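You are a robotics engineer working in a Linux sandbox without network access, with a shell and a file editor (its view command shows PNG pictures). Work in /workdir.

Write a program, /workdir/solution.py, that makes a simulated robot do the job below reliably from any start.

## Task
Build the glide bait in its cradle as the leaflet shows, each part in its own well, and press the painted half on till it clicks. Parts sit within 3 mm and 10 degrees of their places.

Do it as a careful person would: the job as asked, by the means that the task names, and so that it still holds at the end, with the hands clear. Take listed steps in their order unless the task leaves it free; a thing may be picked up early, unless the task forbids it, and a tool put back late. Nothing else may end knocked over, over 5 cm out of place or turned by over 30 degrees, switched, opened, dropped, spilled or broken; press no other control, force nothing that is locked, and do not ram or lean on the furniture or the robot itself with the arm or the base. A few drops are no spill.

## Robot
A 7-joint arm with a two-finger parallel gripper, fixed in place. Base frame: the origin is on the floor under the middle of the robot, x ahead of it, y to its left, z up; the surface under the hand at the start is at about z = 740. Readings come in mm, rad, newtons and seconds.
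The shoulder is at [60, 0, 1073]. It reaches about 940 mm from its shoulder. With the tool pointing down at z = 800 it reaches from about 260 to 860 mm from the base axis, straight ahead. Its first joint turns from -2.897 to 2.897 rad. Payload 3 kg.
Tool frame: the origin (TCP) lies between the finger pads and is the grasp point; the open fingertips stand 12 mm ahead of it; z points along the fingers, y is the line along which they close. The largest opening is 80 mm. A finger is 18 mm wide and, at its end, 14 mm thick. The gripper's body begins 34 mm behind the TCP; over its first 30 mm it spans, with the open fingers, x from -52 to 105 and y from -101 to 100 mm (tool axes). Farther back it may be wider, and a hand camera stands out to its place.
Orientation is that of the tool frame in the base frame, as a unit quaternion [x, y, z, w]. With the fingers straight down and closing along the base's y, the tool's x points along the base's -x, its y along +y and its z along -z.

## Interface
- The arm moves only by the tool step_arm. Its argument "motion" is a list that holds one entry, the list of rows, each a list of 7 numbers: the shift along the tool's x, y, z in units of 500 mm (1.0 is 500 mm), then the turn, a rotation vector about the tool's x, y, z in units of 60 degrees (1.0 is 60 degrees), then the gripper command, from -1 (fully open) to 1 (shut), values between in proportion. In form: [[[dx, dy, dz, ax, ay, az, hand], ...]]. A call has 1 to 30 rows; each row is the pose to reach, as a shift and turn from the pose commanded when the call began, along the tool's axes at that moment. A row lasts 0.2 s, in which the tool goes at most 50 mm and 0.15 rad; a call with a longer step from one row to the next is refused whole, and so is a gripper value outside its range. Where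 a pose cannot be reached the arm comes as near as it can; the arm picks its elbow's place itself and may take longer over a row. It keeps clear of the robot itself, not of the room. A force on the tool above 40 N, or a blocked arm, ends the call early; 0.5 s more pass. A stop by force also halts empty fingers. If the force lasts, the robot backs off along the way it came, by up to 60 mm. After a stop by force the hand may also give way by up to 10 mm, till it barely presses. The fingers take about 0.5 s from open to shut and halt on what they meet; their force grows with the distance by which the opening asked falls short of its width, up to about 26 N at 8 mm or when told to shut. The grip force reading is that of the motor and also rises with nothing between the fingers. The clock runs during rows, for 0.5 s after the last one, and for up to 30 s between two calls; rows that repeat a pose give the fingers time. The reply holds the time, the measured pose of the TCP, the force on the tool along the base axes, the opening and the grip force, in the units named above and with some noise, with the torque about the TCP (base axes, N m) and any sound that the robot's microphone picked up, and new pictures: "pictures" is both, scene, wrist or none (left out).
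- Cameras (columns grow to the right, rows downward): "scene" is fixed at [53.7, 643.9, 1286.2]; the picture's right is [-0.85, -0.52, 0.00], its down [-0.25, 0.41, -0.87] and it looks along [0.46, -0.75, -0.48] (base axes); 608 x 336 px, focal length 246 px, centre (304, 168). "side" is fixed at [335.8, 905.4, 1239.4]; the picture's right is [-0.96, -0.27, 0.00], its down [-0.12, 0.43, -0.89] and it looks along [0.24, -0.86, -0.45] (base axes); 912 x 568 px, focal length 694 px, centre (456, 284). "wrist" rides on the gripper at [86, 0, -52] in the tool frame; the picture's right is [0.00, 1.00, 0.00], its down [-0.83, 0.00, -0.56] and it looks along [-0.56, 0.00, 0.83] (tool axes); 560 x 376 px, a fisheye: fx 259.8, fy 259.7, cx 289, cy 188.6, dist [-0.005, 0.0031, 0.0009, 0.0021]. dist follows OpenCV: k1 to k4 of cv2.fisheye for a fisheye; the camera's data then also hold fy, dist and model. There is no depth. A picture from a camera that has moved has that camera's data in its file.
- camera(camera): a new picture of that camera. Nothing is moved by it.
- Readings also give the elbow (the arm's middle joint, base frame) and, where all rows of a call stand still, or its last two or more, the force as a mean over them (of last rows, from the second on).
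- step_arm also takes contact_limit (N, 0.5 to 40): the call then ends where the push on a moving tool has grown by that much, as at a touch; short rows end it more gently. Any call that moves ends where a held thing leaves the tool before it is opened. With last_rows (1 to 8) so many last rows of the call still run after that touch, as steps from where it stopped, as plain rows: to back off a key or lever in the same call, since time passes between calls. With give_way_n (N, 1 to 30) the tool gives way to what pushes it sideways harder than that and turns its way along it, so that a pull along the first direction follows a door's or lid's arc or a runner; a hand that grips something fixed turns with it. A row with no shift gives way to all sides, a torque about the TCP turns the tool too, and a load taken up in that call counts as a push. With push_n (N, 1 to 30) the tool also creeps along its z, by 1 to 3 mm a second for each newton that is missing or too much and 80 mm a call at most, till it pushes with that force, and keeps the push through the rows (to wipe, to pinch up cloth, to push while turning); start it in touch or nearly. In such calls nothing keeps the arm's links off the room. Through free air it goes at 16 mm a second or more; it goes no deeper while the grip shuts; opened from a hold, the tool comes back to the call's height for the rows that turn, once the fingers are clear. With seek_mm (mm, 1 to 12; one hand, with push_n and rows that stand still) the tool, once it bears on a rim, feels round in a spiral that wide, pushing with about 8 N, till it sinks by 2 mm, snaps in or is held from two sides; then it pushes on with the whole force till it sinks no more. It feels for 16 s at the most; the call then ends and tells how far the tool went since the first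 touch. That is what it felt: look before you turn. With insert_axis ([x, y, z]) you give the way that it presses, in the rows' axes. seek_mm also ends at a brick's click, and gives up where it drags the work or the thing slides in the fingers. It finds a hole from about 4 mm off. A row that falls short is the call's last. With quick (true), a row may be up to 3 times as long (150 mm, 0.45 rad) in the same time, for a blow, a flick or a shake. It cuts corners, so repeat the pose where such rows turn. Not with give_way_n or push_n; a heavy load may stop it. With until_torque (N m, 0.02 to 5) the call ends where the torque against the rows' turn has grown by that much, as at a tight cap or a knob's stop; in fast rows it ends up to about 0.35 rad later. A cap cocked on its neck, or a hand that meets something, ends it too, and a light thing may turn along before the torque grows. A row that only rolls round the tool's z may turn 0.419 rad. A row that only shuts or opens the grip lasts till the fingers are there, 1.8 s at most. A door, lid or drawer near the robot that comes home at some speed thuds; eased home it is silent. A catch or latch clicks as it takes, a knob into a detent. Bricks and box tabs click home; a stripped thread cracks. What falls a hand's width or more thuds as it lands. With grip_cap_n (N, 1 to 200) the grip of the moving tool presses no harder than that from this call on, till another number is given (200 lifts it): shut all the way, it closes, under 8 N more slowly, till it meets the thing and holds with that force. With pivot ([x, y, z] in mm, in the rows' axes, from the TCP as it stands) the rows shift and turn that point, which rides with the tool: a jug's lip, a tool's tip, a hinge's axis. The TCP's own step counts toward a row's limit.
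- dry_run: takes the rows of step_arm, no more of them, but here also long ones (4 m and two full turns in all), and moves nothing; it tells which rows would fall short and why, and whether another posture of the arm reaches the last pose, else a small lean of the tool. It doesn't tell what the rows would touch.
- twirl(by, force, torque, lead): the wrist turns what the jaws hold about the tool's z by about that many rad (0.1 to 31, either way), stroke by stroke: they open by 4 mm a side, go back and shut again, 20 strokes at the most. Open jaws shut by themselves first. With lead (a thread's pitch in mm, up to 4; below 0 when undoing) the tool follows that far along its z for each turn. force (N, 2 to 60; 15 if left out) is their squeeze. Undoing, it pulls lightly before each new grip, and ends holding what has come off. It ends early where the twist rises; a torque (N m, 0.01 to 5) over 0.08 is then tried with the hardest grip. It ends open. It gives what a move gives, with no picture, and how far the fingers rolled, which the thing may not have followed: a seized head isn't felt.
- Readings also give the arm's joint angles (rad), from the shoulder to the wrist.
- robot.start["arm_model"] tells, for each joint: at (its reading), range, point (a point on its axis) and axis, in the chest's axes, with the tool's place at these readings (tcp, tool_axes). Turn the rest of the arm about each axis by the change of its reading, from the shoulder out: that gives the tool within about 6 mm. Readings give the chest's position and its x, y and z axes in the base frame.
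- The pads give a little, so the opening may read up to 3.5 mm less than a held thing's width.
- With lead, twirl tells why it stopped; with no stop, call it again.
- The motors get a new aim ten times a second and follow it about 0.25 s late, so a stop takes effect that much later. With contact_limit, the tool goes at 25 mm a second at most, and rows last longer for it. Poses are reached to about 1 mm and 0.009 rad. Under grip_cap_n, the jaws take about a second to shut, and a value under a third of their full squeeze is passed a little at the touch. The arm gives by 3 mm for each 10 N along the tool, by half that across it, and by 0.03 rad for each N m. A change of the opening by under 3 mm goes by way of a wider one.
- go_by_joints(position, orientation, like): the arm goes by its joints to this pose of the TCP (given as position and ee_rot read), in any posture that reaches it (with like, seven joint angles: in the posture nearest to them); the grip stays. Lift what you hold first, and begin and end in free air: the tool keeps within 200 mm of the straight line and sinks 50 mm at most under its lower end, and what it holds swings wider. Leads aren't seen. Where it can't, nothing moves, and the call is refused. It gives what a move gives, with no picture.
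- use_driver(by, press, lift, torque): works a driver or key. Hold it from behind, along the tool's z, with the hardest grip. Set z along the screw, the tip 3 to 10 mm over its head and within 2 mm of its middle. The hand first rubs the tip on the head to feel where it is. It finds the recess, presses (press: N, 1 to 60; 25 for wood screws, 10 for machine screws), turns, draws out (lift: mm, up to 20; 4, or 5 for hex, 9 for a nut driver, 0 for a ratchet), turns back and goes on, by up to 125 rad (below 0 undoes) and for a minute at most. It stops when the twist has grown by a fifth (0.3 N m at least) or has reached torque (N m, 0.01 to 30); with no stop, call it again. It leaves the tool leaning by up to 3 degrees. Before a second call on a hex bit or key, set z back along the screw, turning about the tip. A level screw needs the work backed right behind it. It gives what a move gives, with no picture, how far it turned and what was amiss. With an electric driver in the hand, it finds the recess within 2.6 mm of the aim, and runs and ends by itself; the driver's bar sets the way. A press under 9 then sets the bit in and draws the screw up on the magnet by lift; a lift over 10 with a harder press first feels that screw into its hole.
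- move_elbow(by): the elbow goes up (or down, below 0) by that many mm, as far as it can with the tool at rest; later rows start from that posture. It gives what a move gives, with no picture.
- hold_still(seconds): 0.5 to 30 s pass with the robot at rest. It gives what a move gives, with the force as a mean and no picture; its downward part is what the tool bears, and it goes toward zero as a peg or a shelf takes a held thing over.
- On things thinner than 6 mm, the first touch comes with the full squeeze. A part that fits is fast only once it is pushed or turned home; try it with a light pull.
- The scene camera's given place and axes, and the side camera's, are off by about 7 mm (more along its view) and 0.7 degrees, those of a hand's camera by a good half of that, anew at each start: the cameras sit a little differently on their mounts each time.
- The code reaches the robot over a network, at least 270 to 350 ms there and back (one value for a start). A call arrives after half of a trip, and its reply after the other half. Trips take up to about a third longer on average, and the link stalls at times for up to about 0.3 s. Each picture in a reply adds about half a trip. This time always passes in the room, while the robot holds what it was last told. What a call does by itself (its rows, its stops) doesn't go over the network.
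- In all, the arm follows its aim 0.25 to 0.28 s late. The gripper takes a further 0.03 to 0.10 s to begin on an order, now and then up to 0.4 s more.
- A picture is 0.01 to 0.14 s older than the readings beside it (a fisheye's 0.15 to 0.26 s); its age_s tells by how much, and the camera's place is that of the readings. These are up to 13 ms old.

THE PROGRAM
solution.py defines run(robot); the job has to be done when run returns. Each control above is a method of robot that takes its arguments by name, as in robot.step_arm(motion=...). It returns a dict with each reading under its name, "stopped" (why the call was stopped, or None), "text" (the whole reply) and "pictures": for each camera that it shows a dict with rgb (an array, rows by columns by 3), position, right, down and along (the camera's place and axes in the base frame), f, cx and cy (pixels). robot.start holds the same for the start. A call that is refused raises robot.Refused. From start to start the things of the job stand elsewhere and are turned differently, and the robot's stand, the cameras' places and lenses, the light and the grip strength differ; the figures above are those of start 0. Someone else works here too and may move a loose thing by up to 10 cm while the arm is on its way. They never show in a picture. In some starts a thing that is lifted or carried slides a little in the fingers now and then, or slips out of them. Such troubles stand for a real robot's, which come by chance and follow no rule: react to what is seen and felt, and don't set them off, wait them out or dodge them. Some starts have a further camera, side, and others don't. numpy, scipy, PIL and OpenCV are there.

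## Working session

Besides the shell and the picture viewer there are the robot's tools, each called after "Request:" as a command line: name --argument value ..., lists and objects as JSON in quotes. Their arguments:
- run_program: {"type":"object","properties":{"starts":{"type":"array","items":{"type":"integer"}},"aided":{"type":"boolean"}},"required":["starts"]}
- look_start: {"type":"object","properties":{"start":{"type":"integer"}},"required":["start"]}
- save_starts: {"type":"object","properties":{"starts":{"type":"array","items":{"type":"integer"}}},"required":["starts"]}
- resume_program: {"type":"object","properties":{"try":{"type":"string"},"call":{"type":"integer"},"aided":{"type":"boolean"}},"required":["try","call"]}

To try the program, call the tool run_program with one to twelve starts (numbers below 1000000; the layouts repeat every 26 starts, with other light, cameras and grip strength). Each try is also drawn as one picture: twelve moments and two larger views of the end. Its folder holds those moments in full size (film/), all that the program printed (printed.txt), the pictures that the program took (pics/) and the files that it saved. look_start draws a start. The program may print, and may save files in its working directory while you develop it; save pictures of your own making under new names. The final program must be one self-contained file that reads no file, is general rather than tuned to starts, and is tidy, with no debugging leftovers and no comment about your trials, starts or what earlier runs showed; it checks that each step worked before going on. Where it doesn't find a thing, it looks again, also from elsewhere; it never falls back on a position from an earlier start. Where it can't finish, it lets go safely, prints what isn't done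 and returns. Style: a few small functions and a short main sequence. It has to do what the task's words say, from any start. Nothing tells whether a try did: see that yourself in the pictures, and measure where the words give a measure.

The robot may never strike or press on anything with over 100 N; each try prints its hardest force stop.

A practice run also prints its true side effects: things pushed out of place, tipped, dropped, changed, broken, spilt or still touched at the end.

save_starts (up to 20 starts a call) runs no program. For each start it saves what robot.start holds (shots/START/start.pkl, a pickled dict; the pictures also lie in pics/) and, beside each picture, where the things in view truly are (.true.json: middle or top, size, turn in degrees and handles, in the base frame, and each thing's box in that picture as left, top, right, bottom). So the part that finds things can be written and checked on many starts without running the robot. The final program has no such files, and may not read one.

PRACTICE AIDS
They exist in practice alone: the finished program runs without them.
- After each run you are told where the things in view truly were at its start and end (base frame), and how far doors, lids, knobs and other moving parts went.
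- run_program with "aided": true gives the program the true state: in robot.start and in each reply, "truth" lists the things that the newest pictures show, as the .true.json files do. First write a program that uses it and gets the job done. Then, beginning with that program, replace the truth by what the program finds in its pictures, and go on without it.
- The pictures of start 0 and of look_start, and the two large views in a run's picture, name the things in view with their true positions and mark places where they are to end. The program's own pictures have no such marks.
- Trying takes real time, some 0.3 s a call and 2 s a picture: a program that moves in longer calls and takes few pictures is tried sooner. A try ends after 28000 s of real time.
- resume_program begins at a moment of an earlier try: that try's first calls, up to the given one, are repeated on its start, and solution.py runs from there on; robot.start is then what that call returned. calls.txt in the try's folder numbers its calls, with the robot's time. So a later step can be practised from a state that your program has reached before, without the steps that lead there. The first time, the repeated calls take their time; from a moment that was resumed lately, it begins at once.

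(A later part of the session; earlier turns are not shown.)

View /tmp/a.png

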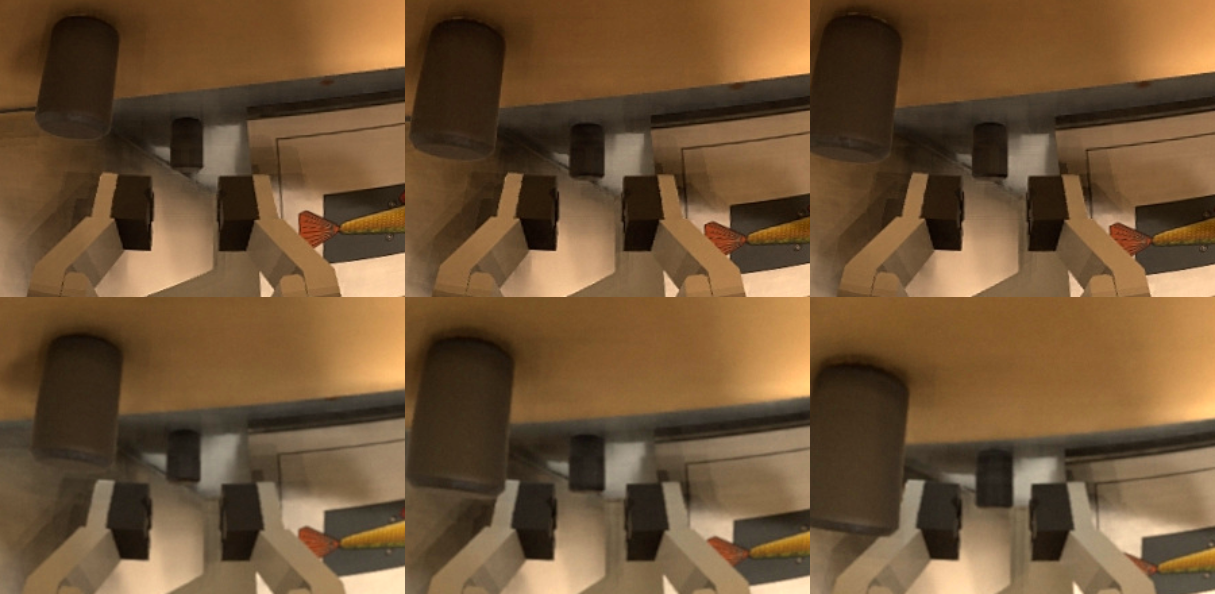

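```bash
cd /workdir; wc -l src/*; cat src/80_handle.py
```

```text
  180 src/10_data.py
  124 src/20_shape.py
  153 src/30_view.py
  146 src/32_find.py
  125 src/40_arm.py
  204 src/50_bench.py
  248 src/60_plan.py
  206 src/70_look.py
  233 src/80_handle.py
  162 src/90_halves.py
 1781 total
# ------------------------------------------------------------------------------------------------- handling
def drawn_back(tool, by=25):
    return tool @ pose((0, 0, -by))


def close_on(arm, tool, width, force=6):
    """Brings the open fingers to the pose, shuts them and checks that they hold something of that width."""
    arm.move(tool, step=4, contact_limit=force)
    note("approach", bool(arm.reply["stopped"]), apply(inv(arm.tool), tool[:3, 3]), arm.reply["ft_force"])  #dev
    if norm((arm.tool - tool)[:3, 3]) > (3 if arm.reply["stopped"] else 5):
        raise Trouble("the fingers met something on their way")
    arm.fingers(0)
    note("closed", arm.reply["opening"], width, arm.reply["ft_force"])  #dev
    if not arm.holds(width):
        raise Trouble("the fingers did not close on it as planned")


def take(arm, bench, thing, plan, views):
    """Picks a part up.  Returns its pose in the tool's frame."""
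    shape = SHAPES[thing.kinds[0]]
    arm.fingers(plan.opening)
    tag("hover")  #dev
    view = look_from(arm, bench, drawn_back(plan.pick))
    T = fit(shape, thing.T, views + [view], NEAR[2:], (2, 2, 2, 3, 3, 3), between=True)
    note("hover", T[:3, 3] - thing.T[:3, 3], match(shape, T, [view], True), T=T, kind=thing.kinds[0])  #dev
    if match(shape, T, [view], True)[0] < 0.25 and all(norm(T[:3, 3] - point) > 3 for point in bench.unseen):
        bench.unseen.append(T[:3, 3])
        raise Trouble("it does not show between the fingers")
    tool = pose((T - thing.T)[:3, 3]) @ plan.pick
    bench.failed.append(tool)
    close_on(arm, tool, plan.width, 18 if plan.nudges else 6)
    bench.failed.pop()
    held = pose(apply(inv(arm.tool), tool[:3, 3]) * (1, 0, 1)) @ inv(plan.grip)
    arm.go(drawn_back(raised(arm.aim, 14), 8), step=10)
    return held


def carry(arm, bench, thing, place, held, via=()):
    """Brings the held thing to a pose.  Returns how it sits in the fingers there, and a picture."""
    load = apply(held, SHAPES[thing.kinds[0]].points[::3])
    tag("carry")  #dev
    view = look_from(arm, bench, place @ inv(held), step=30, via=via, without=thing, load=load)
    if not arm.holds(None):
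        raise Trouble("it slipped out of the fingers")
    return in_hand(thing.kinds[0], held, view), view


def lower(arm, tool, limit):
    """Lowers the tool to a pose, or till it meets that force.  Returns how far short it stays."""
    arm.move(raised(tool, -0.5), step=2.5, contact_limit=limit)
    note("lowered", (arm.tool - tool)[:3, 3], arm.reply["ft_force"], bool(arm.reply["stopped"]))  #dev
    return (arm.tool - tool)[2, 3]


def set_in(arm, bench, thing, seat, held):
    """Lowers the held thing into its seat, a pose in the bait's frame; where it meets a rim, it looks again and
    then tries the points round about.  Tells whether it is in, and how it sits in the fingers."""
    is_part, kind = thing in bench.loose, thing.kinds[0]
    for attempt, aside in enumerate(np.vstack([np.zeros((2, 2)), circle(1.5, 6), circle(2.9, 11)])):
        if attempt in (0, 1, 2, 8):
            via = detour(bench, arm.aim, bench.face @ seat) if is_part and not attempt else ()
            held, view = carry(arm, bench, thing, raised(bench.face @ seat, 17), held, via)
            if is_part:
                bench.follow([view], Thing([], None).put(kind, view.tool @ held))
        tool = bench.face @ pose((*aside, 0)) @ seat @ inv(held)
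        arm.go(raised(tool, 12), step=10)
        if lower(arm, tool, 12 if is_part else 5) < (5.3 if is_part else 3.3):
            return True, held
        if not is_part:
            arm.move(raised(arm.aim, 4), step=0.5)      # slowly, so that the parts under it stay in their wells
    bench.failed.append(tool)
    arm.go(raised(arm.aim, 20), step=10)
    return False, held


def let_go(arm, by):
    """Opens the fingers by so much and draws them back.  Returns a picture from there."""
    arm.fingers(min(arm.reply["opening"] + by, 80))
    tag("let go")  #dev
    return arm.picture(drawn_back(arm.aim), step=10)


def put_down(arm, bench, thing, place, held):
    """Sets the held thing down on the bench."""
    held, _ = carry(arm, bench, thing, raised(place, 12), held)
    lower(arm, raised(place @ inv(held), -4), 2.5)
    thing.put(thing.kinds[0], arm.tool @ held).weight = 2
    let_go(arm, 14)


def upright_at(bench, point):
    """The tool's pose with the fingertips at a point of the bait's frame, closing along the bait."""
    tools = bench.face @ pose(np.add(point, TIP * UP), rot(z=np.array([90, 270])) @ DOWN)
    return tools[awkwardness(tools).argmin()]


def press(arm, bench, point, force):
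    """Presses with the shut fingertips on a point of the bait's frame.  Returns how far above it they end."""
    tool = upright_at(bench, point)
    travel(arm, bench, raised(tool, 18))
    arm.fingers(0)
    arm.move(raised(tool, -1 - force / 2), step=1.2, contact_limit=force)
    height = (arm.tool - tool)[2, 3]
    note("pressed", point, height, arm.reply["ft_force"], arm.reply["stopped"])  #dev
    arm.go(raised(tool, 25), step=10)
    return height


def ease_tail(arm, bench, well):
    """The tail fin overhangs and tips out of its well unless its peg leans on the well's front wall.  So it is
    pushed flat and forward, and then let go slowly from under a finger.  Returns a picture of it."""
    tool = upright_at(bench, (*well[1:], 2.8))
    arm.fingers(17)
    if norm((arm.aim - tool)[:3, 3]) < 16:
        tool = tool @ pose(R=rot(z=180 * (angle(arm.aim[:3, 0], tool[:3, 0]) > 90)))
        arm.move(raised(tool, 2), step=2)
    else:
        travel(arm, bench, raised(tool, 24))
        arm.go(raised(tool, 12))
    arm.move(tool, step=0.7, contact_limit=4)
    arm.fingers(0)
    arm.move(pose(-0.8 * bench.face[:3, 0]) @ arm.aim, rest=3)
    arm.fingers(17)
    tag("ease")  #dev
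    return arm.picture(raised(arm.aim, 18), step=0.7)


def tip_over(arm, bench, thing, start, end):
    """Pushes a fin over with the shut fingertips."""
    travel(arm, bench, raised(start, 20))
    arm.fingers(0)
    arm.move(start, end, step=4, contact_limit=6)
    note("tipped", (arm.tool - end)[:3, 3], arm.reply["ft_force"])  #dev
    arm.go(raised(arm.aim, 30), step=10)
    bench.mislay(thing, thing.middle + (end - start)[:3, 3] / 3)


def back_off(arm):
    """Sets down what may be left between the fingers, lets go and rises."""
    if arm.grip == 0 and arm.holds(None):
        arm.move(raised(arm.aim, -120), step=5, contact_limit=4)
    arm.fingers(min(max(arm.reply["opening"] + 6, arm.grip), 80))
    arm.move(drawn_back(raised(arm.aim, 30), 20), step=15, rest=2)


# ------------------------------------------------------------------------------------------------- the parts
def sits(arm, bench, well, views):
    """Makes sure that a part sits in its well, and presses it down if it stands high.  If it does not sit, it is
    listed as loose again."""
    thing = bench.seated[well]
    for attempt in range(8):
        bench.follow(views)
        height = seat_height(bench, well, views)
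        if height < SEATED:
            return True
        if attempt and height > 10 or attempt == (7 if well[0] == "tail fin" else 3):
            break
        if well[0] == "tail fin" and height < 10:
            ease_tail(arm, bench, well)
        elif attempt:
            press(arm, bench, (*well[1:], 9 + SEAT_Z), 5)
        views = look_at(arm, bench, thing, 2)
    bench.mislay(bench.seated.pop(well), thing.T[:3, 3])
    return False


def move_part(arm, bench, thing, views, well):
    """Takes a part to its well, or to the table if it cannot be held for that.  Tells whether it is in the well."""
    if push := plan_tipping(bench, thing):
        tip_over(arm, bench, thing, *push)
        return False
    plan = plan_step(bench, thing, well)
    if not plan:
        bench.failed.append(pose(thing.middle))
        raise Trouble("the fingers have no room")
    note("plan", well, "insert" if plan.into_well else "park", plan.cost, plan.width, plan.opening, "lean", angle(plan.pick[:3, 2], -UP), angle((plan.place @ plan.grip)[:3, 2], -UP), "grip", plan.grip[:3, 3])  #dev
    held, place = take(arm, bench, thing, plan, views), plan.place
    if plan.into_well:
        done, held = set_in(arm, bench, thing, inv(bench.face) @ place, held)
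        if done:
            view = ease_tail(arm, bench, well) if well[0] == "tail fin" else let_go(arm, 5)
            bench.loose.remove(thing)
            bench.seated[well] = thing.put(well[0], bench.well(well))
            return sits(arm, bench, well, [view])
        place = standing(well[0], place[:3, :3], free_spot(bench, thing))
    put_down(arm, bench, thing, place, held)
    return False


def recover(arm, bench, thing):
    """After a mishap, looks for the part under the hand or just behind it, if it can be there, then everywhere."""
    under, origin, near = bench.local(arm.tool[:3, 3]), bench.local(thing.middle), True
    if arm.grip == 0 and thing in bench.loose:
        near = arm.holds(None) or norm((under - origin)[:2]) < 40
        if not near and (abs(under[:2]) < (170, 45)).all():
            under[1], near = (under[1] + 45 * np.sign(origin[1])) / 2, True
        bench.mislay(thing, apply(bench.frame, under))
    back_off(arm)
    if thing in bench.loose and not (near and locate(arm, bench, thing)):
        survey(arm, bench)


def fill(arm, bench, well):
    """Gets a part into the well."""
    for _ in range(10):
        thing, views = find(arm, bench, well[0])
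        try:
            if move_part(arm, bench, thing, views, well):
                return
        except Trouble as trouble:
            print(f"{well[0]}: {trouble}")
            note("TROUBLE", well[0], trouble, bench.local(arm.tool[:3, 3]))  #dev
            recover(arm, bench, thing)
    raise Trouble(f"a {well[0]} is not in its well")


def fill_all(arm, bench):
    """Fills the wells in the leaflet's order and goes over them all once more."""
    for _ in range(3):
        for well in LEAFLET:
            if well not in bench.seated:
                checkpoint(arm, bench)  #dev
                fill(arm, bench, well)
        checkpoint(arm, bench)  #dev
        tag("check")  #dev
        views = look_over(arm, bench, bench.face, 4)
        if not bench.follow(views):
            raise Trouble("the lower half has left the cradle")
        if all([seat_height(bench, well, views) < SEATED or sits(arm, bench, well, views) for well in LEAFLET]):
            return
    raise Trouble("not all parts sit in their wells")
```

```bash
cd /workdir; cat src/90_halves.py
```

```text
# ------------------------------------------------------------------------------------------------- the halves
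def half_grip(bench, name):
    """The tool's pose in the frame of a half: low on the lower half, the tips just under the painted half's rim."""
    choices = pose((*HALF_GRIP, 1 if name == "lower half" else TIP - 1.5), rot(z=np.array([0, 180])) @ DOWN)
    return choices[(awkwardness(bench.halves[name].T @ choices) + awkwardness(bench.face @ choices)).argmin()]


def grasp_half(arm, half, tool):
    """Shuts the fingers on a half's edges.  Returns its pose in the tool's frame."""
    close_on(arm, tool, 58)
    held = inv(arm.tool) @ half.T
    held[1, 3] -= apply(held, (*HALF_GRIP, 0))[1]
    return held


def lift_across(arm, bench, place, held):
    """Takes the held half straight up and then over a place, clear of the pegs."""
    top = bench.face[2, 3] + 30
    arm.go(*[raised(T, top - T[2, 3]) @ inv(held) for T in (arm.aim @ held, place)], step=20)


def lay_aside(arm, bench, half, held):
    """Puts the held half on the rails behind the cradle."""
    place = raised(bench.frame @ pose(FRONT_RAILS), HALF_THICK * (half.kinds == ["lower half"]))
    lift_across(arm, bench, place, held)
    put_down(arm, bench, half, place, held)


def move_half(arm, bench, name, height):
    """Takes a half by its edges and lowers it to that height over the bait's place, or else lays it aside.
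    Tells whether it got there."""
    half, shape, tool = bench.halves[name], SHAPES[name], bench.halves[name].T @ half_grip(bench, name)
    arm.fingers(74)
    tag("half hover")  #dev
    view = look_from(arm, bench, drawn_back(tool, 35))
    T = fit(shape, half.T, [view], (5, *NEAR), (1, 1, 0.02, 0.005, 0.005, 0.3), between=True)
    note("half hover", apply(inv(half.T), T[:3, 3]), heading(inv(half.T) @ T), match(shape, T, [view], True))  #dev
    if match(shape, T, [view], True)[0] < 0.5 or norm((T - half.T)[:3, 3]) > 5:
        raise Trouble("it is not where it was")
    held = grasp_half(arm, half, tool)
    lift_across(arm, bench, bench.face, held)
    done, held = set_in(arm, bench, half, pose(height * UP), held)
    if done:
        half.put(name, raised(bench.face, height))
        let_go(arm, 12)
    else:
        lay_aside(arm, bench, half, held)
    return done


def seat_lower_half(arm, bench):
    for _ in range(5):
        try:
            done = move_half(arm, bench, "lower half", 0)
        except Trouble as trouble:
            print(f"lower half: {trouble}")
            note("TROUBLE", "lower half", trouble)  #dev
            done = back_off(arm)
        T = locate_large(arm, bench, "lower half", bench.frame if done else None)
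        bench.put_half("lower half", T)
        if norm(apply(inv(bench.frame) @ T, at_height(OUTLINE, 0)) - at_height(OUTLINE, 0), axis=1).max() < 4:
            bench.frame = bench.face = levelled(T)
            return
    raise Trouble("the lower half is not in the cradle")


def draw_forward(arm, bench):
    """Draws the painted half away from the leaflet with the fingertips if the hand has no room to grip it there.
    Tells whether it did."""
    half, pulls = bench.halves["painted half"], np.arange(0, 24, 2)
    shifts = pose(-pulls[:, None] * bench.frame[:3, 1])
    _, hand = bench.gaps(shifts @ half.T @ half_grip(bench, "painted half"), 74)
    note("pull", hand)  #dev
    if hand[2] > 0:
        return False
    shift = shifts[np.argmax(np.append(hand[:-1] > 0, True))]
    along = HALF_GRIP[0] + np.array([0, -7, 7, -14, 14, -21, 21])
    tips = apply(half.T, grid(along, [41], [0]))
    hooks = drawn_back(pose(tips, rot(z=heading(half.T) - 3) @ rot(x=12) @ rot(z=90) @ DOWN), TIP)
    over_rails = np.min([next(bench.gaps(S @ hooks, 60, half, margin=3)) for S in (pose(), shifts[2] @ shift)], 0)
    hook = hooks[np.minimum(over_rails, 0.5).argmax()]
    note("hook", over_rails)  #dev
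    arm.fingers(60)
    travel(arm, bench, raised(hook, 25))
    if lower(arm, hook, 3) < 3 and not arm.move(shifts[2] @ shift @ arm.aim, step=4, contact_limit=8):
        arm.move(raised(arm.aim, 4), step=2)      # it is caught, and the fingers lift it free
    note("drawn", bench.local(arm.tool[:3, 3]) - bench.local(hook[:3, 3]))  #dev
    arm.go(raised(inv(shifts[1]) @ arm.aim, 30), step=10)
    half.put("painted half", shift @ half.T)
    return True


def tail_stays(arm, bench):
    """Whether the tail fin is still in its place under the painted half.  If not, that half is taken off again."""
    half, well = bench.halves["painted half"], LEAFLET[-1]
    cover = np.vstack([half.outline, apply(bench.face, at_height(OUTLINE, 0))])
    plate = Thing([], apply(bench.well(well), at_height(PLATES["tail fin"][1:-1], 0)))
    if seat_height(bench, well, [view.past([cover]) for view in look_at(arm, bench, plate, 2)]) < 10:
        return True
    tool = half.T @ half_grip(bench, "painted half")
    arm.fingers(74)
    travel(arm, bench, drawn_back(tool, 35))
    lay_aside(arm, bench, half, grasp_half(arm, half, tool))
    return False


def press_home(arm, bench):
    """Presses the painted half down in the middle, then near its ends, till it has clicked and is down."""
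    for (x, y), force in zip(PRESS_POINTS * 2, (18, 18, 18, 30, 30, 30)):
        if press(arm, bench, (x, y, HALF_THICK + LID_Z), force) < 2 and "snap" in arm.sounds:
            return True
    return False


def close_bait(arm, bench):
    """Sets the painted half on the pegs, presses it home and looks whether it lies there."""
    for _ in range(8):
        T = locate_painted(arm, bench)
        if "snap" in arm.sounds:
            if norm(apply(inv(bench.face), T[:3, 3])) > 4:
                break
            return
        try:
            if draw_forward(arm, bench):
                continue
            if not (move_half(arm, bench, "painted half", 4.5) and tail_stays(arm, bench)):
                fill_all(arm, bench)
            elif not press_home(arm, bench):
                break
        except Trouble as trouble:
            print(f"painted half: {trouble}")
            note("TROUBLE", "painted half", trouble)  #dev
            back_off(arm)
    raise Trouble("the painted half has not clicked home")


def find_things(arm, bench):
    bench.put_half("painted half", locate_large(arm, bench, "painted half"))
    survey(arm, bench)


def twice(step, arm, *more):
    """Does a step of the job, and takes it up once more if it runs into trouble."""
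    try:
        return step(arm, *more)
    except Trouble as trouble:
        print(f"{trouble}; trying once more")
        note("AGAIN", trouble)  #dev
        back_off(arm)
        return step(arm, *more)


def run(robot):
    arm = Arm(robot)
    try:
        bench = twice(get_bearings, arm)
        for step in (seat_lower_half, find_things, fill_all, close_bait):
            twice(step, arm, bench)
        print("Done: the glide bait is built and has clicked shut.")
    except (Trouble, robot.Refused) as trouble:
        print("Not done:", trouble)
    back_off(arm)
```

```bash
cd /workdir; cat src/60_plan.py src/70_look.py
```

```text
# ------------------------------------------------------------------------------------------------- planning
def route(bench, start, end, opening, via=(), **carried):
    """The lowest clear way between two tool poses, over the given points, as the poses to go through."""
    first, last = to_turns(np.array([start, end]))
    corners = first + np.minimum(np.linspace(0, 1 + len(via) / 4, len(via) + 2), 1)[:, None] * (last - first)
    corners[1:-1, :2] = np.reshape(via, (-1, 3))[:, :2]
    corners, ways = from_turns(corners), [[end]] * (not len(via))
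    for lift, back in grid([0, 15, 35, 70, 120, 180], [0, 50, 120]):
        top = max(start[2, 3], end[2, 3]) + lift
        ways.append([pose(at_height(T[:2, 3] - back * unit(T[:2, 3] - SHOULDER[:2]), top), T[:3, :3])
                     for T in corners] + [end])
    steps = [path([start, *way], 9, 5) for way in ways]
    gaps = np.split(bench.room(np.concatenate([[start, end], *steps]), opening, **carried),
                    np.cumsum([2] + [len(s) for s in steps[:-1]]))
    enough = min(gaps[0].min() - 0.5, 8)
    faults = [max(enough - gap.min(), 0) + 0.5 * (~in_reach(s, -4)).sum() for gap, s in zip(gaps[1:], steps)]
    return ways[np.argmin(faults)]


def detour(bench, start, end):
    """The points by which a part comes to its well from the side, so as not to pass over the seated ones."""
    (x0, y0, _), (x1, _, _) = bench.local(start[:3, 3]), bench.local(end[:3, 3])
    return apply(bench.frame, [(x, 72 * np.sign(y0), 0) for x in (np.clip(x0, -190, 190), x1)])


def awkwardness(tools):
    """A cost for tool poses that lean, twist the wrist or lie at the edge of the arm's reach."""
    q = to_turns(tools)
    roll = q[:, 5] - azimuth(q[:, :3]) - WRIST_MIDDLE
    return np.square(norm(q[:, 3:5], axis=1) / 30) + np.square(roll / 150) ** 2 + 0.7 * ~in_reach(tools, 14)


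def next_look(bench, thing, earlier, tool, opening):
    """A tool pose for a close, open view of the thing from another side than in the earlier ones, or None."""
    size = norm(thing.outline[:, :2] - thing.middle[:2], axis=1).max()
    yaw, pitch, farther, right, up = grid(np.arange(0, 360, 15), [-20, 0, 15], [0, 25, 60, 110], [-28, 0, 28],
                                          [-5, 19]).T
    yaw = yaw + to_turns(tool)[5]
    tools = aimed(thing.middle, rot(z=yaw) @ rot(y=pitch) @ DOWN, 90 + 0.8 * size + farther, right, up)
    rays = apply(tools, [CAMERA_AT])[:, 0] - thing.middle
    cost = farther / 25 + awkwardness(tools) + np.maximum(angle(rays, UP) - 30, 0) / 8 + 0.5 * (right == 0)
    cost += abs(to_turns(tools)[:, 5] - to_turns(tool)[5]) / 70
    if earlier:
        cost += np.maximum(50 - np.min([angle(rays, view.eye - thing.middle) for view in earlier], 0), 0) / 6
    sights = bench.local(thing.middle + unit(rays)[:, None] * np.arange(18, 110, 4)[:, None])
    cost += 6 * (sights[..., 2] < grown(bench.ground, 9)[cells(sights)]).any(1)
    cost += 12 * (sights[..., 2] < bench.ground[cells(sights)]).any(1)
    cost[~in_reach(tools, 6) | (bench.room(tools, opening) < 8)] = np.inf
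    return tools[cost.argmin()] if np.isfinite(cost.min()) else None


def grips_on(kind, side, width, face, pitches):
    """The grips on two faces of a peg, whose half sizes are given; `side` turns y across them."""
    pitch, deep, aside = grid(pitches, np.arange(-5, 8), np.arange(-10, 11, 2)).T
    tools = pose(R=side @ rot(y=pitch) @ DOWN) @ pose(np.c_[aside, 0 * deep, deep - TIP])
    touching = grid(np.linspace(-face[0], face[0], 6), [0], np.linspace(-face[1], face[1], 16)) @ side.T
    x, _, z = np.moveaxis(apply(inv(tools), touching), -1, 0)
    cover = np.clip(np.minimum(FINGER_HALF - abs(x), TIP - z) / 2 + 0.5, 0, 1).mean(1) * face[1] / 7.5
    on_edge = abs(x).min(1) > FINGER_HALF - 2.5
    x, y, z = np.moveaxis(apply(inv(tools), SHAPES[kind].points), -1, 0)
    in_the_way = (abs(y) > width / 2 + 0.3) & (abs(x) < FINGER_HALF + 1.1) & (z < TIP + 1.1) | (z < -28)
    ok = (cover > 0.12) & ~in_the_way.any(1)
    cost = 14 * np.maximum(0.38 - cover, 0) + np.square(aside / 7) + np.maximum(deep - 3, 0) / 10 + 3 * on_edge
    return tools[ok], np.full(ok.sum(), width), cost[ok]


@cache
def grips(kind):
    """The ways to hold a part: tool poses in its frame, the widths between the fingers, and costs."""
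    if kind in RADII:
        r = RADII[kind]
        sets = [(rot(), 2 * r, (1, 7.5), np.arange(-90, 90, 5)), (rot(x=90), 18, (0.7 * r, 0.7 * r), [0])]
    else:
        sets = [(rot(z=turn), *((12, (2.5, 7.5)) if turn % 180 else (6, (5, 7.5))), np.arange(-180, 180, 6))
                for turn in (0, 90, 180, 270)]
        sets += [(rot(x=turn) @ rot(y=90), 18, (2, 5), np.arange(0, 360, 15)) for turn in (-90, 90)]
    return [np.concatenate(column) for column in zip(*[grips_on(kind, *one) for one in sets])]


def righted(kind, T):
    """The part's pose and those into which the closing fingers would tip a leaning peg, each with the angle and
    with the width that the fingers have to close on for it."""
    up, found = T[2, :3], [(T, 0, 0)]
    for k, width, axis in ((0, 12, (0, 1, 0)), (1, 6, (-1, 0, 0))) if kind not in RADII else ():
        lean = np.degrees(np.arctan(up[k] / (up[2] + 1e-9)))
        if 6 < abs(lean) < 52 and abs(up[1 - k]) < 0.6:
            foot = pose(np.eye(3)[k] * (1 - width / 2) * np.sign(up[k]) - 9 * UP * np.sign(up[2]))
            found += [(T @ foot @ pose(R=rot(*np.multiply(axis, share * lean))) @ inv(foot), abs(share * lean), width)
                      for share in (0.35, 0.7, 1)]
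    return found


class Plan(NamedTuple):
    """How to take a part: the tool's pose for it, the grip in the part's frame, and where the part is to go."""
    pick: np.ndarray
    grip: np.ndarray
    width: float
    opening: float
    place: np.ndarray
    into_well: bool
    cost: float
    nudges: bool = False


def cheapest(bench, tools, costs, opening, without):
    """For each grip (a column of tool poses), the best of those that are in reach and clear: its row and cost."""
    costs = np.where(-tools[..., 2, 2] > 0.55, costs, np.inf)
    open_ = np.isfinite(costs)
    costs[open_] += np.where(in_reach(tools[open_]), awkwardness(tools[open_]), np.inf)
    for failed in bench.failed:
        off = inv(failed) @ tools
        costs += 3 * ((norm(off[..., :3, 3], axis=-1) < 14) & (abs(off[..., 1, 1]) > 0.9) & (off[..., 2, 2] > 0.96))
    openings = np.broadcast_to(opening, costs.shape)
    for width in np.unique(openings):
        chosen = np.isfinite(costs) & (openings == width)
        if chosen.any():
            fingers, hand = bench.gaps(tools[chosen], width, without)
            tight = next(bench.gaps(tools[chosen], width, without, margin=4)) < 0
            costs[chosen] += np.where(np.minimum(fingers, hand) > 0.6, 0.5 / np.maximum(fingers, 0.6) + 1.5 * tight
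                                      + 2 / (np.maximum(hand, 0) + 1), np.inf)
    return costs.argmin(0), costs.min(0)


def plan_move(bench, thing, places, place_costs, into_well):
    """The best way to take the thing to one of the places (poses of the part), or None."""
    kind = thing.kinds[0]
    holds, widths, costs = grips(kind)
    short = np.maximum(1 - apply(holds, [(-FINGER_HALF, 0, TIP), (FINGER_HALF, 0, TIP)])[..., 2].min(1), 0)
    if into_well:
        over_plate = (widths == 12) | (kind != "tail fin")
        costs = np.where((short < 4) & (holds[:, 2, 2] < -0.8) & over_plate, costs + short / 2.5, np.inf)
    usable = np.flatnonzero(np.isfinite(costs))
    variants = [(T @ S, *rest) for T, *rest in righted(kind, thing.T) for S in equals(kind)]
    starts, tips, needed = map(np.array, zip(*variants))
    tipping = np.where((needed[:, None] == widths[usable]) | (tips[:, None] == 0), tips[:, None] / 14, np.inf)
    gaps = 8 + 2 * np.round(tips / 5)[:, None]
    picks = starts[:, None] @ holds[usable]
    rows, pick_costs = cheapest(bench, picks, tipping + costs[usable], widths[usable] + gaps, thing)
    order = np.argsort(pick_costs)[:np.isfinite(pick_costs).sum()]
    turns = np.unique(np.round(holds[usable[order], :3, :3], 3) + 0, axis=0, return_inverse=True)[1]
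    best = [k for turn in np.unique(turns) for k in order[turns == turn][:40 if into_well else 12]]
    if not best:
        return None
    chosen = usable[best]
    ends = places[:, None] @ pose(short[chosen, None] * UP * into_well)
    spots, total = cheapest(bench, ends @ holds[chosen], place_costs[:, None] + pick_costs[best], widths[chosen], thing)
    k = total.argmin()
    if np.isinf(total[k]):
        return None
    row, g = rows[best[k]], chosen[k]
    return Plan(picks[row, best[k]], holds[g], widths[g], widths[g] + gaps[row, 0], ends[spots[k], k], into_well, total[k])


def plan_insertion(bench, thing, well):
    places = bench.well(well) @ np.array([S for S in equals(well[0]) if S[2, 2] > 0])
    return plan_move(bench, thing, places, np.zeros(len(places)), True)


def free_spot(bench, thing):
    """A point of the table in front of the cradle with nothing near it."""
    heights = bench.heights(thing)
    spots = [xy for xy in grid([0, 90, -90, 180, -180, 270, -270], [-160, -210])
             if heights[cells(xy + grid(*[np.arange(-80, 81, 2)] * 2))].max() < BOARD_Z - 1]
    if not spots:
        raise Trouble("there is no room on the table")
    spot = min(spots, key=lambda xy: norm(xy - bench.local(thing.middle)[:2] / 3))
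    return apply(bench.frame, at_height(spot, TABLE_Z))


def standing(kind, R, spot):
    """The poses of a part, turned by R, that just touches the table at the spot."""
    return pose(spot - (R[..., 2, :] @ SHAPES[kind].points.T).min(-1)[..., None] * UP, R)


def plan_parking(bench, thing):
    """A way to stand the thing up on a free spot of the table; or to set a fin on its plate's edge, from which it
    falls upright; or else to lay the thing there as it is."""
    kind, spot = thing.kinds[0], free_spot(bench, thing)
    tilts = np.array([(0, 0), (6, 0), (-6, 0), (0, 6), (0, -6), (0, 12), (0, -12)])
    choices = [(rot(*tilts.T), np.square(norm(tilts, axis=1) / 6))]
    if kind in PLATES and thing.T[2, 2] < 0:
        choices += [(rot(x=np.array([45, 60, 75]) * np.sign(RESTS[kind][0][1])), np.arange(3.))]
    choices += [((thing.T @ equals(kind))[:, :3, :3], np.zeros(len(equals(kind))))]
    for stances, costs in choices:
        yaw, k = grid(np.arange(0, 360, 30), np.arange(len(costs))).T
        R = rot(z=yaw) @ stances[k]
        astray = angle(R[:, :, 0], bench.face[:3, 0]) / 90 * (kind not in RADII)
        if kind in PLATES and stances[0, 2, 2] < 0:      # it is turned over best with its plate toward the robot
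            astray = angle(R @ SHAPES[kind].points.mean(0), -bench.face[:3, 1]) / 30
        plan = plan_move(bench, thing, standing(kind, R, spot), costs[k] + astray, False)
        if plan:
            return plan


def plan_tipping(bench, thing):
    """For a fin that stands on its edge, the tool's poses before and after a push that tips it upright, or None."""
    if thing.kinds[0] not in PLATES or abs(thing.T[2, 2]) > 0.4:
        return None
    ahead, level = -unit(thing.T[:3, 2] * (1, 1, 0)), thing.outline[:, 2].max() - 8
    point = at_height(thing.outline[thing.outline[:, 2] > level, :2].mean(0), level + TIP)
    turns = rot(z=np.degrees(np.arctan2(ahead[1], ahead[0])) + np.arange(0, 360, 90)) @ DOWN
    starts, ends = pose(point - 22 * ahead, turns), pose(point + 15 * ahead, turns)
    clear = in_reach(starts) & in_reach(ends) & (bench.room(starts, 0) > 1) & (bench.room(ends, 0, thing) > 1)
    k = (awkwardness(starts) + np.array([0, 1, 0, 1]) + 100 * ~clear).argmin()
    return (starts[k], ends[k]) if clear[k] else None


def plan_fetching(bench, thing):
    """A way to bring a part out of a far or tight place, holding it by whatever comes between the fingers."""
    kind, plans = thing.kinds[0], []
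    yaw, pitch, roll, aside, high = grid(np.arange(0, 360, 10), [-32, -20, 0, 20, 32, 42, 50], [-12, 0, 12],
                                         [-14, -8, -4, 0, 4, 8, 14], [1.5, 5, 10]).T
    R = rot(z=yaw) @ rot(y=pitch) @ rot(x=roll) @ DOWN
    tools = pose(thing.T[:3, 3], R) @ pose(np.c_[aside, 0 * aside, 0 * aside - TIP])
    lowest = apply(tools, finger_points(24))[..., 2].min(1)
    tools = tools @ pose(((thing.outline[:, 2].min() + high - lowest) / R[:, 2, 2])[:, None] * UP)
    for tool in tools[in_reach(tools)]:
        x, y, z = apply(inv(tool), thing.outline).T
        between, firm = (abs(x) < FINGER_HALF + 1.5) & (z < TIP + 1.5), (abs(x) < FINGER_HALF - 1) & (z < TIP - 2)
        if firm.sum() > 10 and np.ptp(y[between]) < 50 and z.min() > -28:
            tool = tool @ pose((0, (y[between].min() + y[between].max()) / 2, 0))
            width, deep = np.ptp(y[between]), firm & (abs(x) < FINGER_HALF - 4)
            on_edge = not deep.any() or np.ptp(y[deep]) < width - 0.4
            plans.append((tool, 40 / firm.sum() + width / 10 + 5 * on_edge, 4 * np.ceil(width / 4) + 6))
    if plans:
        tools, costs, openings = map(np.array, zip(*plans))
        costs = cheapest(bench, tools[None], costs[None], openings[None], thing)[1]
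        if np.isfinite(costs.min()):
            pick, spot = tools[costs.argmin()], free_spot(bench, thing)
            place = standing(kind, rot(z=azimuth(spot) - azimuth(pick[:3, 3])) @ thing.T[:3, :3], spot)
            return Plan(pick, inv(thing.T) @ pick, None, openings[costs.argmin()], place, False, costs.min())


def plan_step(bench, thing, well):
    """What to do with a part next: take it to its well, or first to the table where it can be held better."""
    plans = []
    for bench.give in (0, 8, 16, 24):
        plan = plan_insertion(bench, thing, well)
        if not plan or plan.cost > 7 and thing.weight < 2:
            plan = plan_parking(bench, thing) or plan_fetching(bench, thing) or plan
        plans += [plan._replace(cost=plan.cost + bench.give / 4, nudges=bench.give > 0)] if plan else []
        note("give", bench.give, plan and plan.cost) if bench.give else 0  #dev
        if plan and (plan.width or plan.cost < 9):
            break
    bench.give = 0
    return min(plans, key=lambda plan: plan.cost, default=None)


# ------------------------------------------------------------------------------------------------- looking
def mind_posture(arm, bench):
    """The elbow drifts aside with time, till the shoulder turns over.  That is undone high above the cradle."""
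    if abs(arm.reply["joint angles"][2]) > 1.1:
        above = apply(bench.frame, (0, -30, 200))
        if arm.go(*route(bench, arm.aim, pose(above, rot(z=azimuth(above)) @ DOWN), arm.reply["opening"])):
            arm.unwind()


def travel(arm, bench, end, step=40, rest=1, pictures="none", **carried):
    """Takes the tool to a pose on a clear way, and on a new one from wherever the arm falls short."""
    for _ in range(3):
        if not carried:
            mind_posture(arm, bench)
        if arm.go(*route(bench, arm.aim, end, arm.reply["opening"], **carried), step=step, rest=rest, pictures=pictures):
            return
        note("SHORT", bench.local(arm.tool[:3, 3]), bench.local(end[:3, 3]))  #dev
        carried.pop("via", None)
    raise Trouble("the arm fell short")


def look_from(arm, bench, tool, **options):
    travel(arm, bench, tool, rest=4, pictures="wrist", **options)
    return arm.view


def likeliest(name, views):
    """The rough pose of a large thing from the first view that shows it plainly, or else from the best one."""
    best = None, 0.42
    for view in views:
        T, likely = spot(name, view)
        note("spot", name, T[:3, 3], heading(T), likely)  #dev
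        best = max(best, (T, likely), key=lambda item: item[1])
        if likely > 0.55:
            break
    if best[0] is None:
        raise Trouble(f"the {name} is not to be seen")
    return best[0]


def first_views(arm):
    """The fixed camera's view, then those of the hand as it turns on the spot."""
    yield SceneView(arm.robot.start["pictures"]["scene"])
    here = arm.aim[:3, 3]
    for turn in (0, -70, 70, 140):
        yield arm.picture(pose(here, rot(z=azimuth(here) + turn) @ DOWN))


def overview(arm, bench):
    """Views of the bench from high above."""
    tag("overview")  #dev
    for xy in ((0, -20), (-170, -110), (170, -110)):
        yield look_from(arm, bench, bench.frame @ pose((*xy, 240), rot(z=90) @ DOWN))


def look_over(arm, bench, T, count):
    """Pictures of a large thing from poses that differ as much as can be."""
    along, yaw, pitch, right = grid([-75, 0, 75], np.linspace(-1, 1, 9) * (30 + 10 * count), [-12, 0, 28], [-20, 20]).T
    R = rot(z=azimuth(T[:3, 3]) + WRIST_MIDDLE + yaw) @ rot(y=pitch) @ DOWN
    tools = aimed(apply(T, along[:, None] * (1, 0, 0)), R, 165, right, 12)
    tools = tools[in_reach(tools, 10) & (bench.room(tools, 80) > 15)]
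    if not len(tools):
        raise Trouble("there is no room for a look")
    q, chosen = to_turns(tools) / (100, 100, 100, 25, 25, 80), [awkwardness(tools).argmin()]
    while len(chosen) < count:
        chosen.append(norm(q[:, None] - q[chosen], axis=2).min(1).argmax())
    return [look_from(arm, bench, tools[k]) for k in sorted(chosen, key=lambda k: q[k, 5])]


def locate_large(arm, bench, name, T=None, calibrate=False):
    """The exact pose of the cradle or of a half, which is expected at T, if that is given.  The painted half's
    outline tells little about its tilt, so a level pose on one of the grounds is preferred for it."""
    shape, mount = SHAPES[name], arm.mount.copy()
    for _ in range(3):
        T = likeliest(name, overview(arm, bench)) if T is None else T
        tag("cal" if calibrate else name)  #dev
        views, found = look_over(arm, bench, T, 8 if calibrate else 5 if shape.painted else 3), []
        starts = [(levelled(T), (30, 30, 10, 0.005 if shape.painted else 2, 2, 10), 0)]
        starts += [(pose(at_height(T[:2, 3], bench.frame[2, 3] + z), rot(z=heading(T))), LEVEL, credit)
                   for z, credit in LID_LEVELS if shape.painted]
        for (start, spread, credit), flip in product(starts, (0, 180)):
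            arm.mount[:] = mount
            T = fit(shape, start @ pose(R=rot(z=flip)), views, FAR, spread, calibrate=calibrate)
            found.append((match(shape, T, views)[0] + credit, T, arm.mount.copy()))
        share, T, arm.mount[:] = max(found, key=lambda item: item[0])
        note("located", name, bench.local(T[:3, 3]), rotvec(inv(bench.frame) @ T), [f[0] for f in found])  #dev
        if share > 0.72:
            return T
        T, arm.mount[:] = None, mount
    raise Trouble(f"the {name} could not be located")


def get_bearings(arm):
    """Finds the bench and the lower half, and calibrates the camera on the way."""
    T = raised(likeliest("cradle", first_views(arm)), -CRADLE_Z)
    bench = Bench(T if apply(inv(T), SHOULDER)[1] < 0 else T @ pose(R=rot(z=180)))
    bench.put_half("lower half", locate_large(arm, bench, "lower half", calibrate=True))
    note("mount", arm.mount[:3, 3] - CAMERA_AT @ CAMERA_AXES, rotvec(arm.mount))  #dev
    bench.frame = bench.face = levelled(locate_large(arm, bench, "cradle"))
    return bench


def survey(arm, bench, shift=0):
    """Goes over the whole bench and lists the loose parts."""
    views = []
    tag("survey")  #dev
    for k, x in enumerate((-390, -220, 50, 230, 410)):
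        for y in (-190, -70, 50, 170)[::(-1) ** (k + 1)]:
            tool = bench.frame @ pose((x + shift, y + 86 - shift, TABLE_Z + 147), rot(z=90) @ DOWN)
            while not in_reach(tool, 8) and norm(tool[:2, 3]) > 500:
                tool[:2, 3] -= 10 * unit(tool[:2, 3] - SHOULDER[:2])
            views.append(look_from(arm, bench, tool))
    bench.take_stock(views)
    note("stock", [(t.kinds[0][:3], *bench.local(t.middle)[:2].round().astype(int).tolist(), round(float(t.weight), 2)) for t in bench.loose if t.weight > 0.17])  #dev


def locate(arm, bench, thing):
    """Finds out what the thing is and how it lies.  Returns the pictures of it, or None if nothing is there."""
    views = []
    tag("locate")  #dev
    while len(views) < 4 and (tool := next_look(bench, thing, views, arm.aim, arm.reply["opening"])) is not None:
        views.append(look_from(arm, bench, tool))
        if len(views) < 2:
            continue
        kind, T = identify(bench, thing, views, leaning=len(views) > 2)
        share, tint = match(SHAPES[kind], T, views)[0], tint_at(T[:3, 3], views, bench.grey)
        if RADII.get(kind) == 6:
            kind = min(("weight", "rattle"), key=lambda kind: norm(tint - TINTS[kind]))
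        note("see", thing.kinds, thing.weight, kind, bench.local(T[:3, 3]), "up", T[2, :3], share, tint, T=T, kind=kind)  #dev
        enough = 0.6 if len(views) == 2 or thing.weight < 0.25 else 0.52
        if share > enough and tinted_like(kind, tint) and bench.possible(thing, kind, T):
            thing.put(kind, rested(kind, T)).weight = max(thing.weight, 0.3)
            bench.loose = [other for other in bench.loose if other.T is not None or not thing.covers(other.middle)]
            return views
        if share < (0.33 if thing.weight > 0.2 else 0.5) and (kind not in PLATES or thing.doubt > 6):
            break
    bench.loose.remove(thing)


def find(arm, bench, kind):
    """A loose part of the kind, located, and the pictures of it.  Fainter marks are looked at only after new
    surveys, and last of all the cradle is searched."""
    for least, shift in ((0.2, 25), (0.08, -20), (0, None)):
        for thing in sorted(bench.loose, key=bench.promise, reverse=True):
            if kind in thing.kinds and bench.promise(thing) > least and thing in bench.loose:
                views = locate(arm, bench, thing)
                if views and thing.kinds == [kind]:
                    return thing, views
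        if shift is not None:
            survey(arm, bench, shift)
            for point in grid(np.arange(-125, 126, 50), [-22, 15], [0]):
                bench.mislay(Thing([kind], None), apply(bench.face, point), 0.07)
    raise Trouble(f"no {kind} is to be found")


def seat_height(bench, well, views):
    """How far the peg in a well stands above its place; infinite if it is not seen there."""
    shape, place = SHAPES[well[0]], bench.well(well)
    starts = [raised(place, z) for z in (0, 3, 6, 9)]
    if well[0] in PLATES:
        out = unit(shape.points.mean(0) * (1, 1, 0))
        edge = pose(out * (38 if well[0] == "tail fin" else 11))
        starts += [place @ edge @ pose(R=rot(*tilt * np.cross(UP, out))) @ inv(edge) for tilt in (3, 6, 9, 12)]
    found = [fit(shape, T, views, NEAR[1:], (0.3, 0.3, 2, 2, 2, 2), between=True) for T in starts]
    share, height = max([(match(shape, T, views, True)[0], (T - place)[2, 3]) for T in found if (T - place)[2, 3] > -2]
                        + [(0.45, np.inf)])
    note("seat", well[0], height, share)  #dev
    return height


def look_at(arm, bench, thing, count):
    """Close pictures of a thing from different sides."""
    views = []
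    tag("look at")  #dev
    for _ in range(count):
        tool = next_look(bench, thing, views, arm.aim, arm.reply["opening"])
        views += [] if tool is None else [look_from(arm, bench, tool)]
    return views


def locate_painted(arm, bench):
    """Locates the painted half anew.  Its outline is faint, so its head is put right by the painted eye."""
    half, shape = bench.halves["painted half"], SHAPES["fish eye"]
    T = half.put("painted half", locate_large(arm, bench, "painted half", half.T)).T
    views = look_at(arm, bench, Thing([], None).put("fish eye", T), 3)
    found = [fit(shape, T @ pose(start), views, (5, *NEAR), (5, 5, 5, 0.005, 0.005, 0.005))
             for start in grid([-4, 0, 4], [-2, 2], [-6, 0, 6])]
    best = max(found, key=lambda E: match(shape, E, views)[0])
    x, y, z = (inv(T) @ best)[:3, 3]
    note("eye", np.array([x, y, z]), match(shape, best, views))  #dev
    if len(views) > 1 and match(shape, best, views)[0] > 0.85:
        pitch, yaw = np.degrees(np.array([-z * (abs(z) > 2.5), y / 2]) / FISH_EYE[0])
        half.put("painted half", T @ pose((x, y / 2, 0), rot(y=pitch, z=yaw)))
    return half.T


def in_hand(kind, held, view):
    """The held thing's pose in the tool's frame: as before, unless the picture shows that it has slid down."""
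    shape, T = SHAPES[kind], view.tool @ held
    found = [fit(shape, view.tool @ raised(held, slide), [view], NEAR, (0.25, 0.2, 1.5, 0.5, 1.5, 0.5), held[:3, :3].T,
                 between=True) for slide in (0, 2, 4, 6, 8)]
    share, slide = max((match(shape, F, [view], True)[0], (inv(view.tool) @ F - held)[2, 3]) for F in found)
    note("in hand", slide, match(shape, T, [view], True)[0], share, view.opening, T0=T, kind=kind)  #dev
    return raised(held, slide) if share > match(shape, T, [view], True)[0] + 0.15 else held
```

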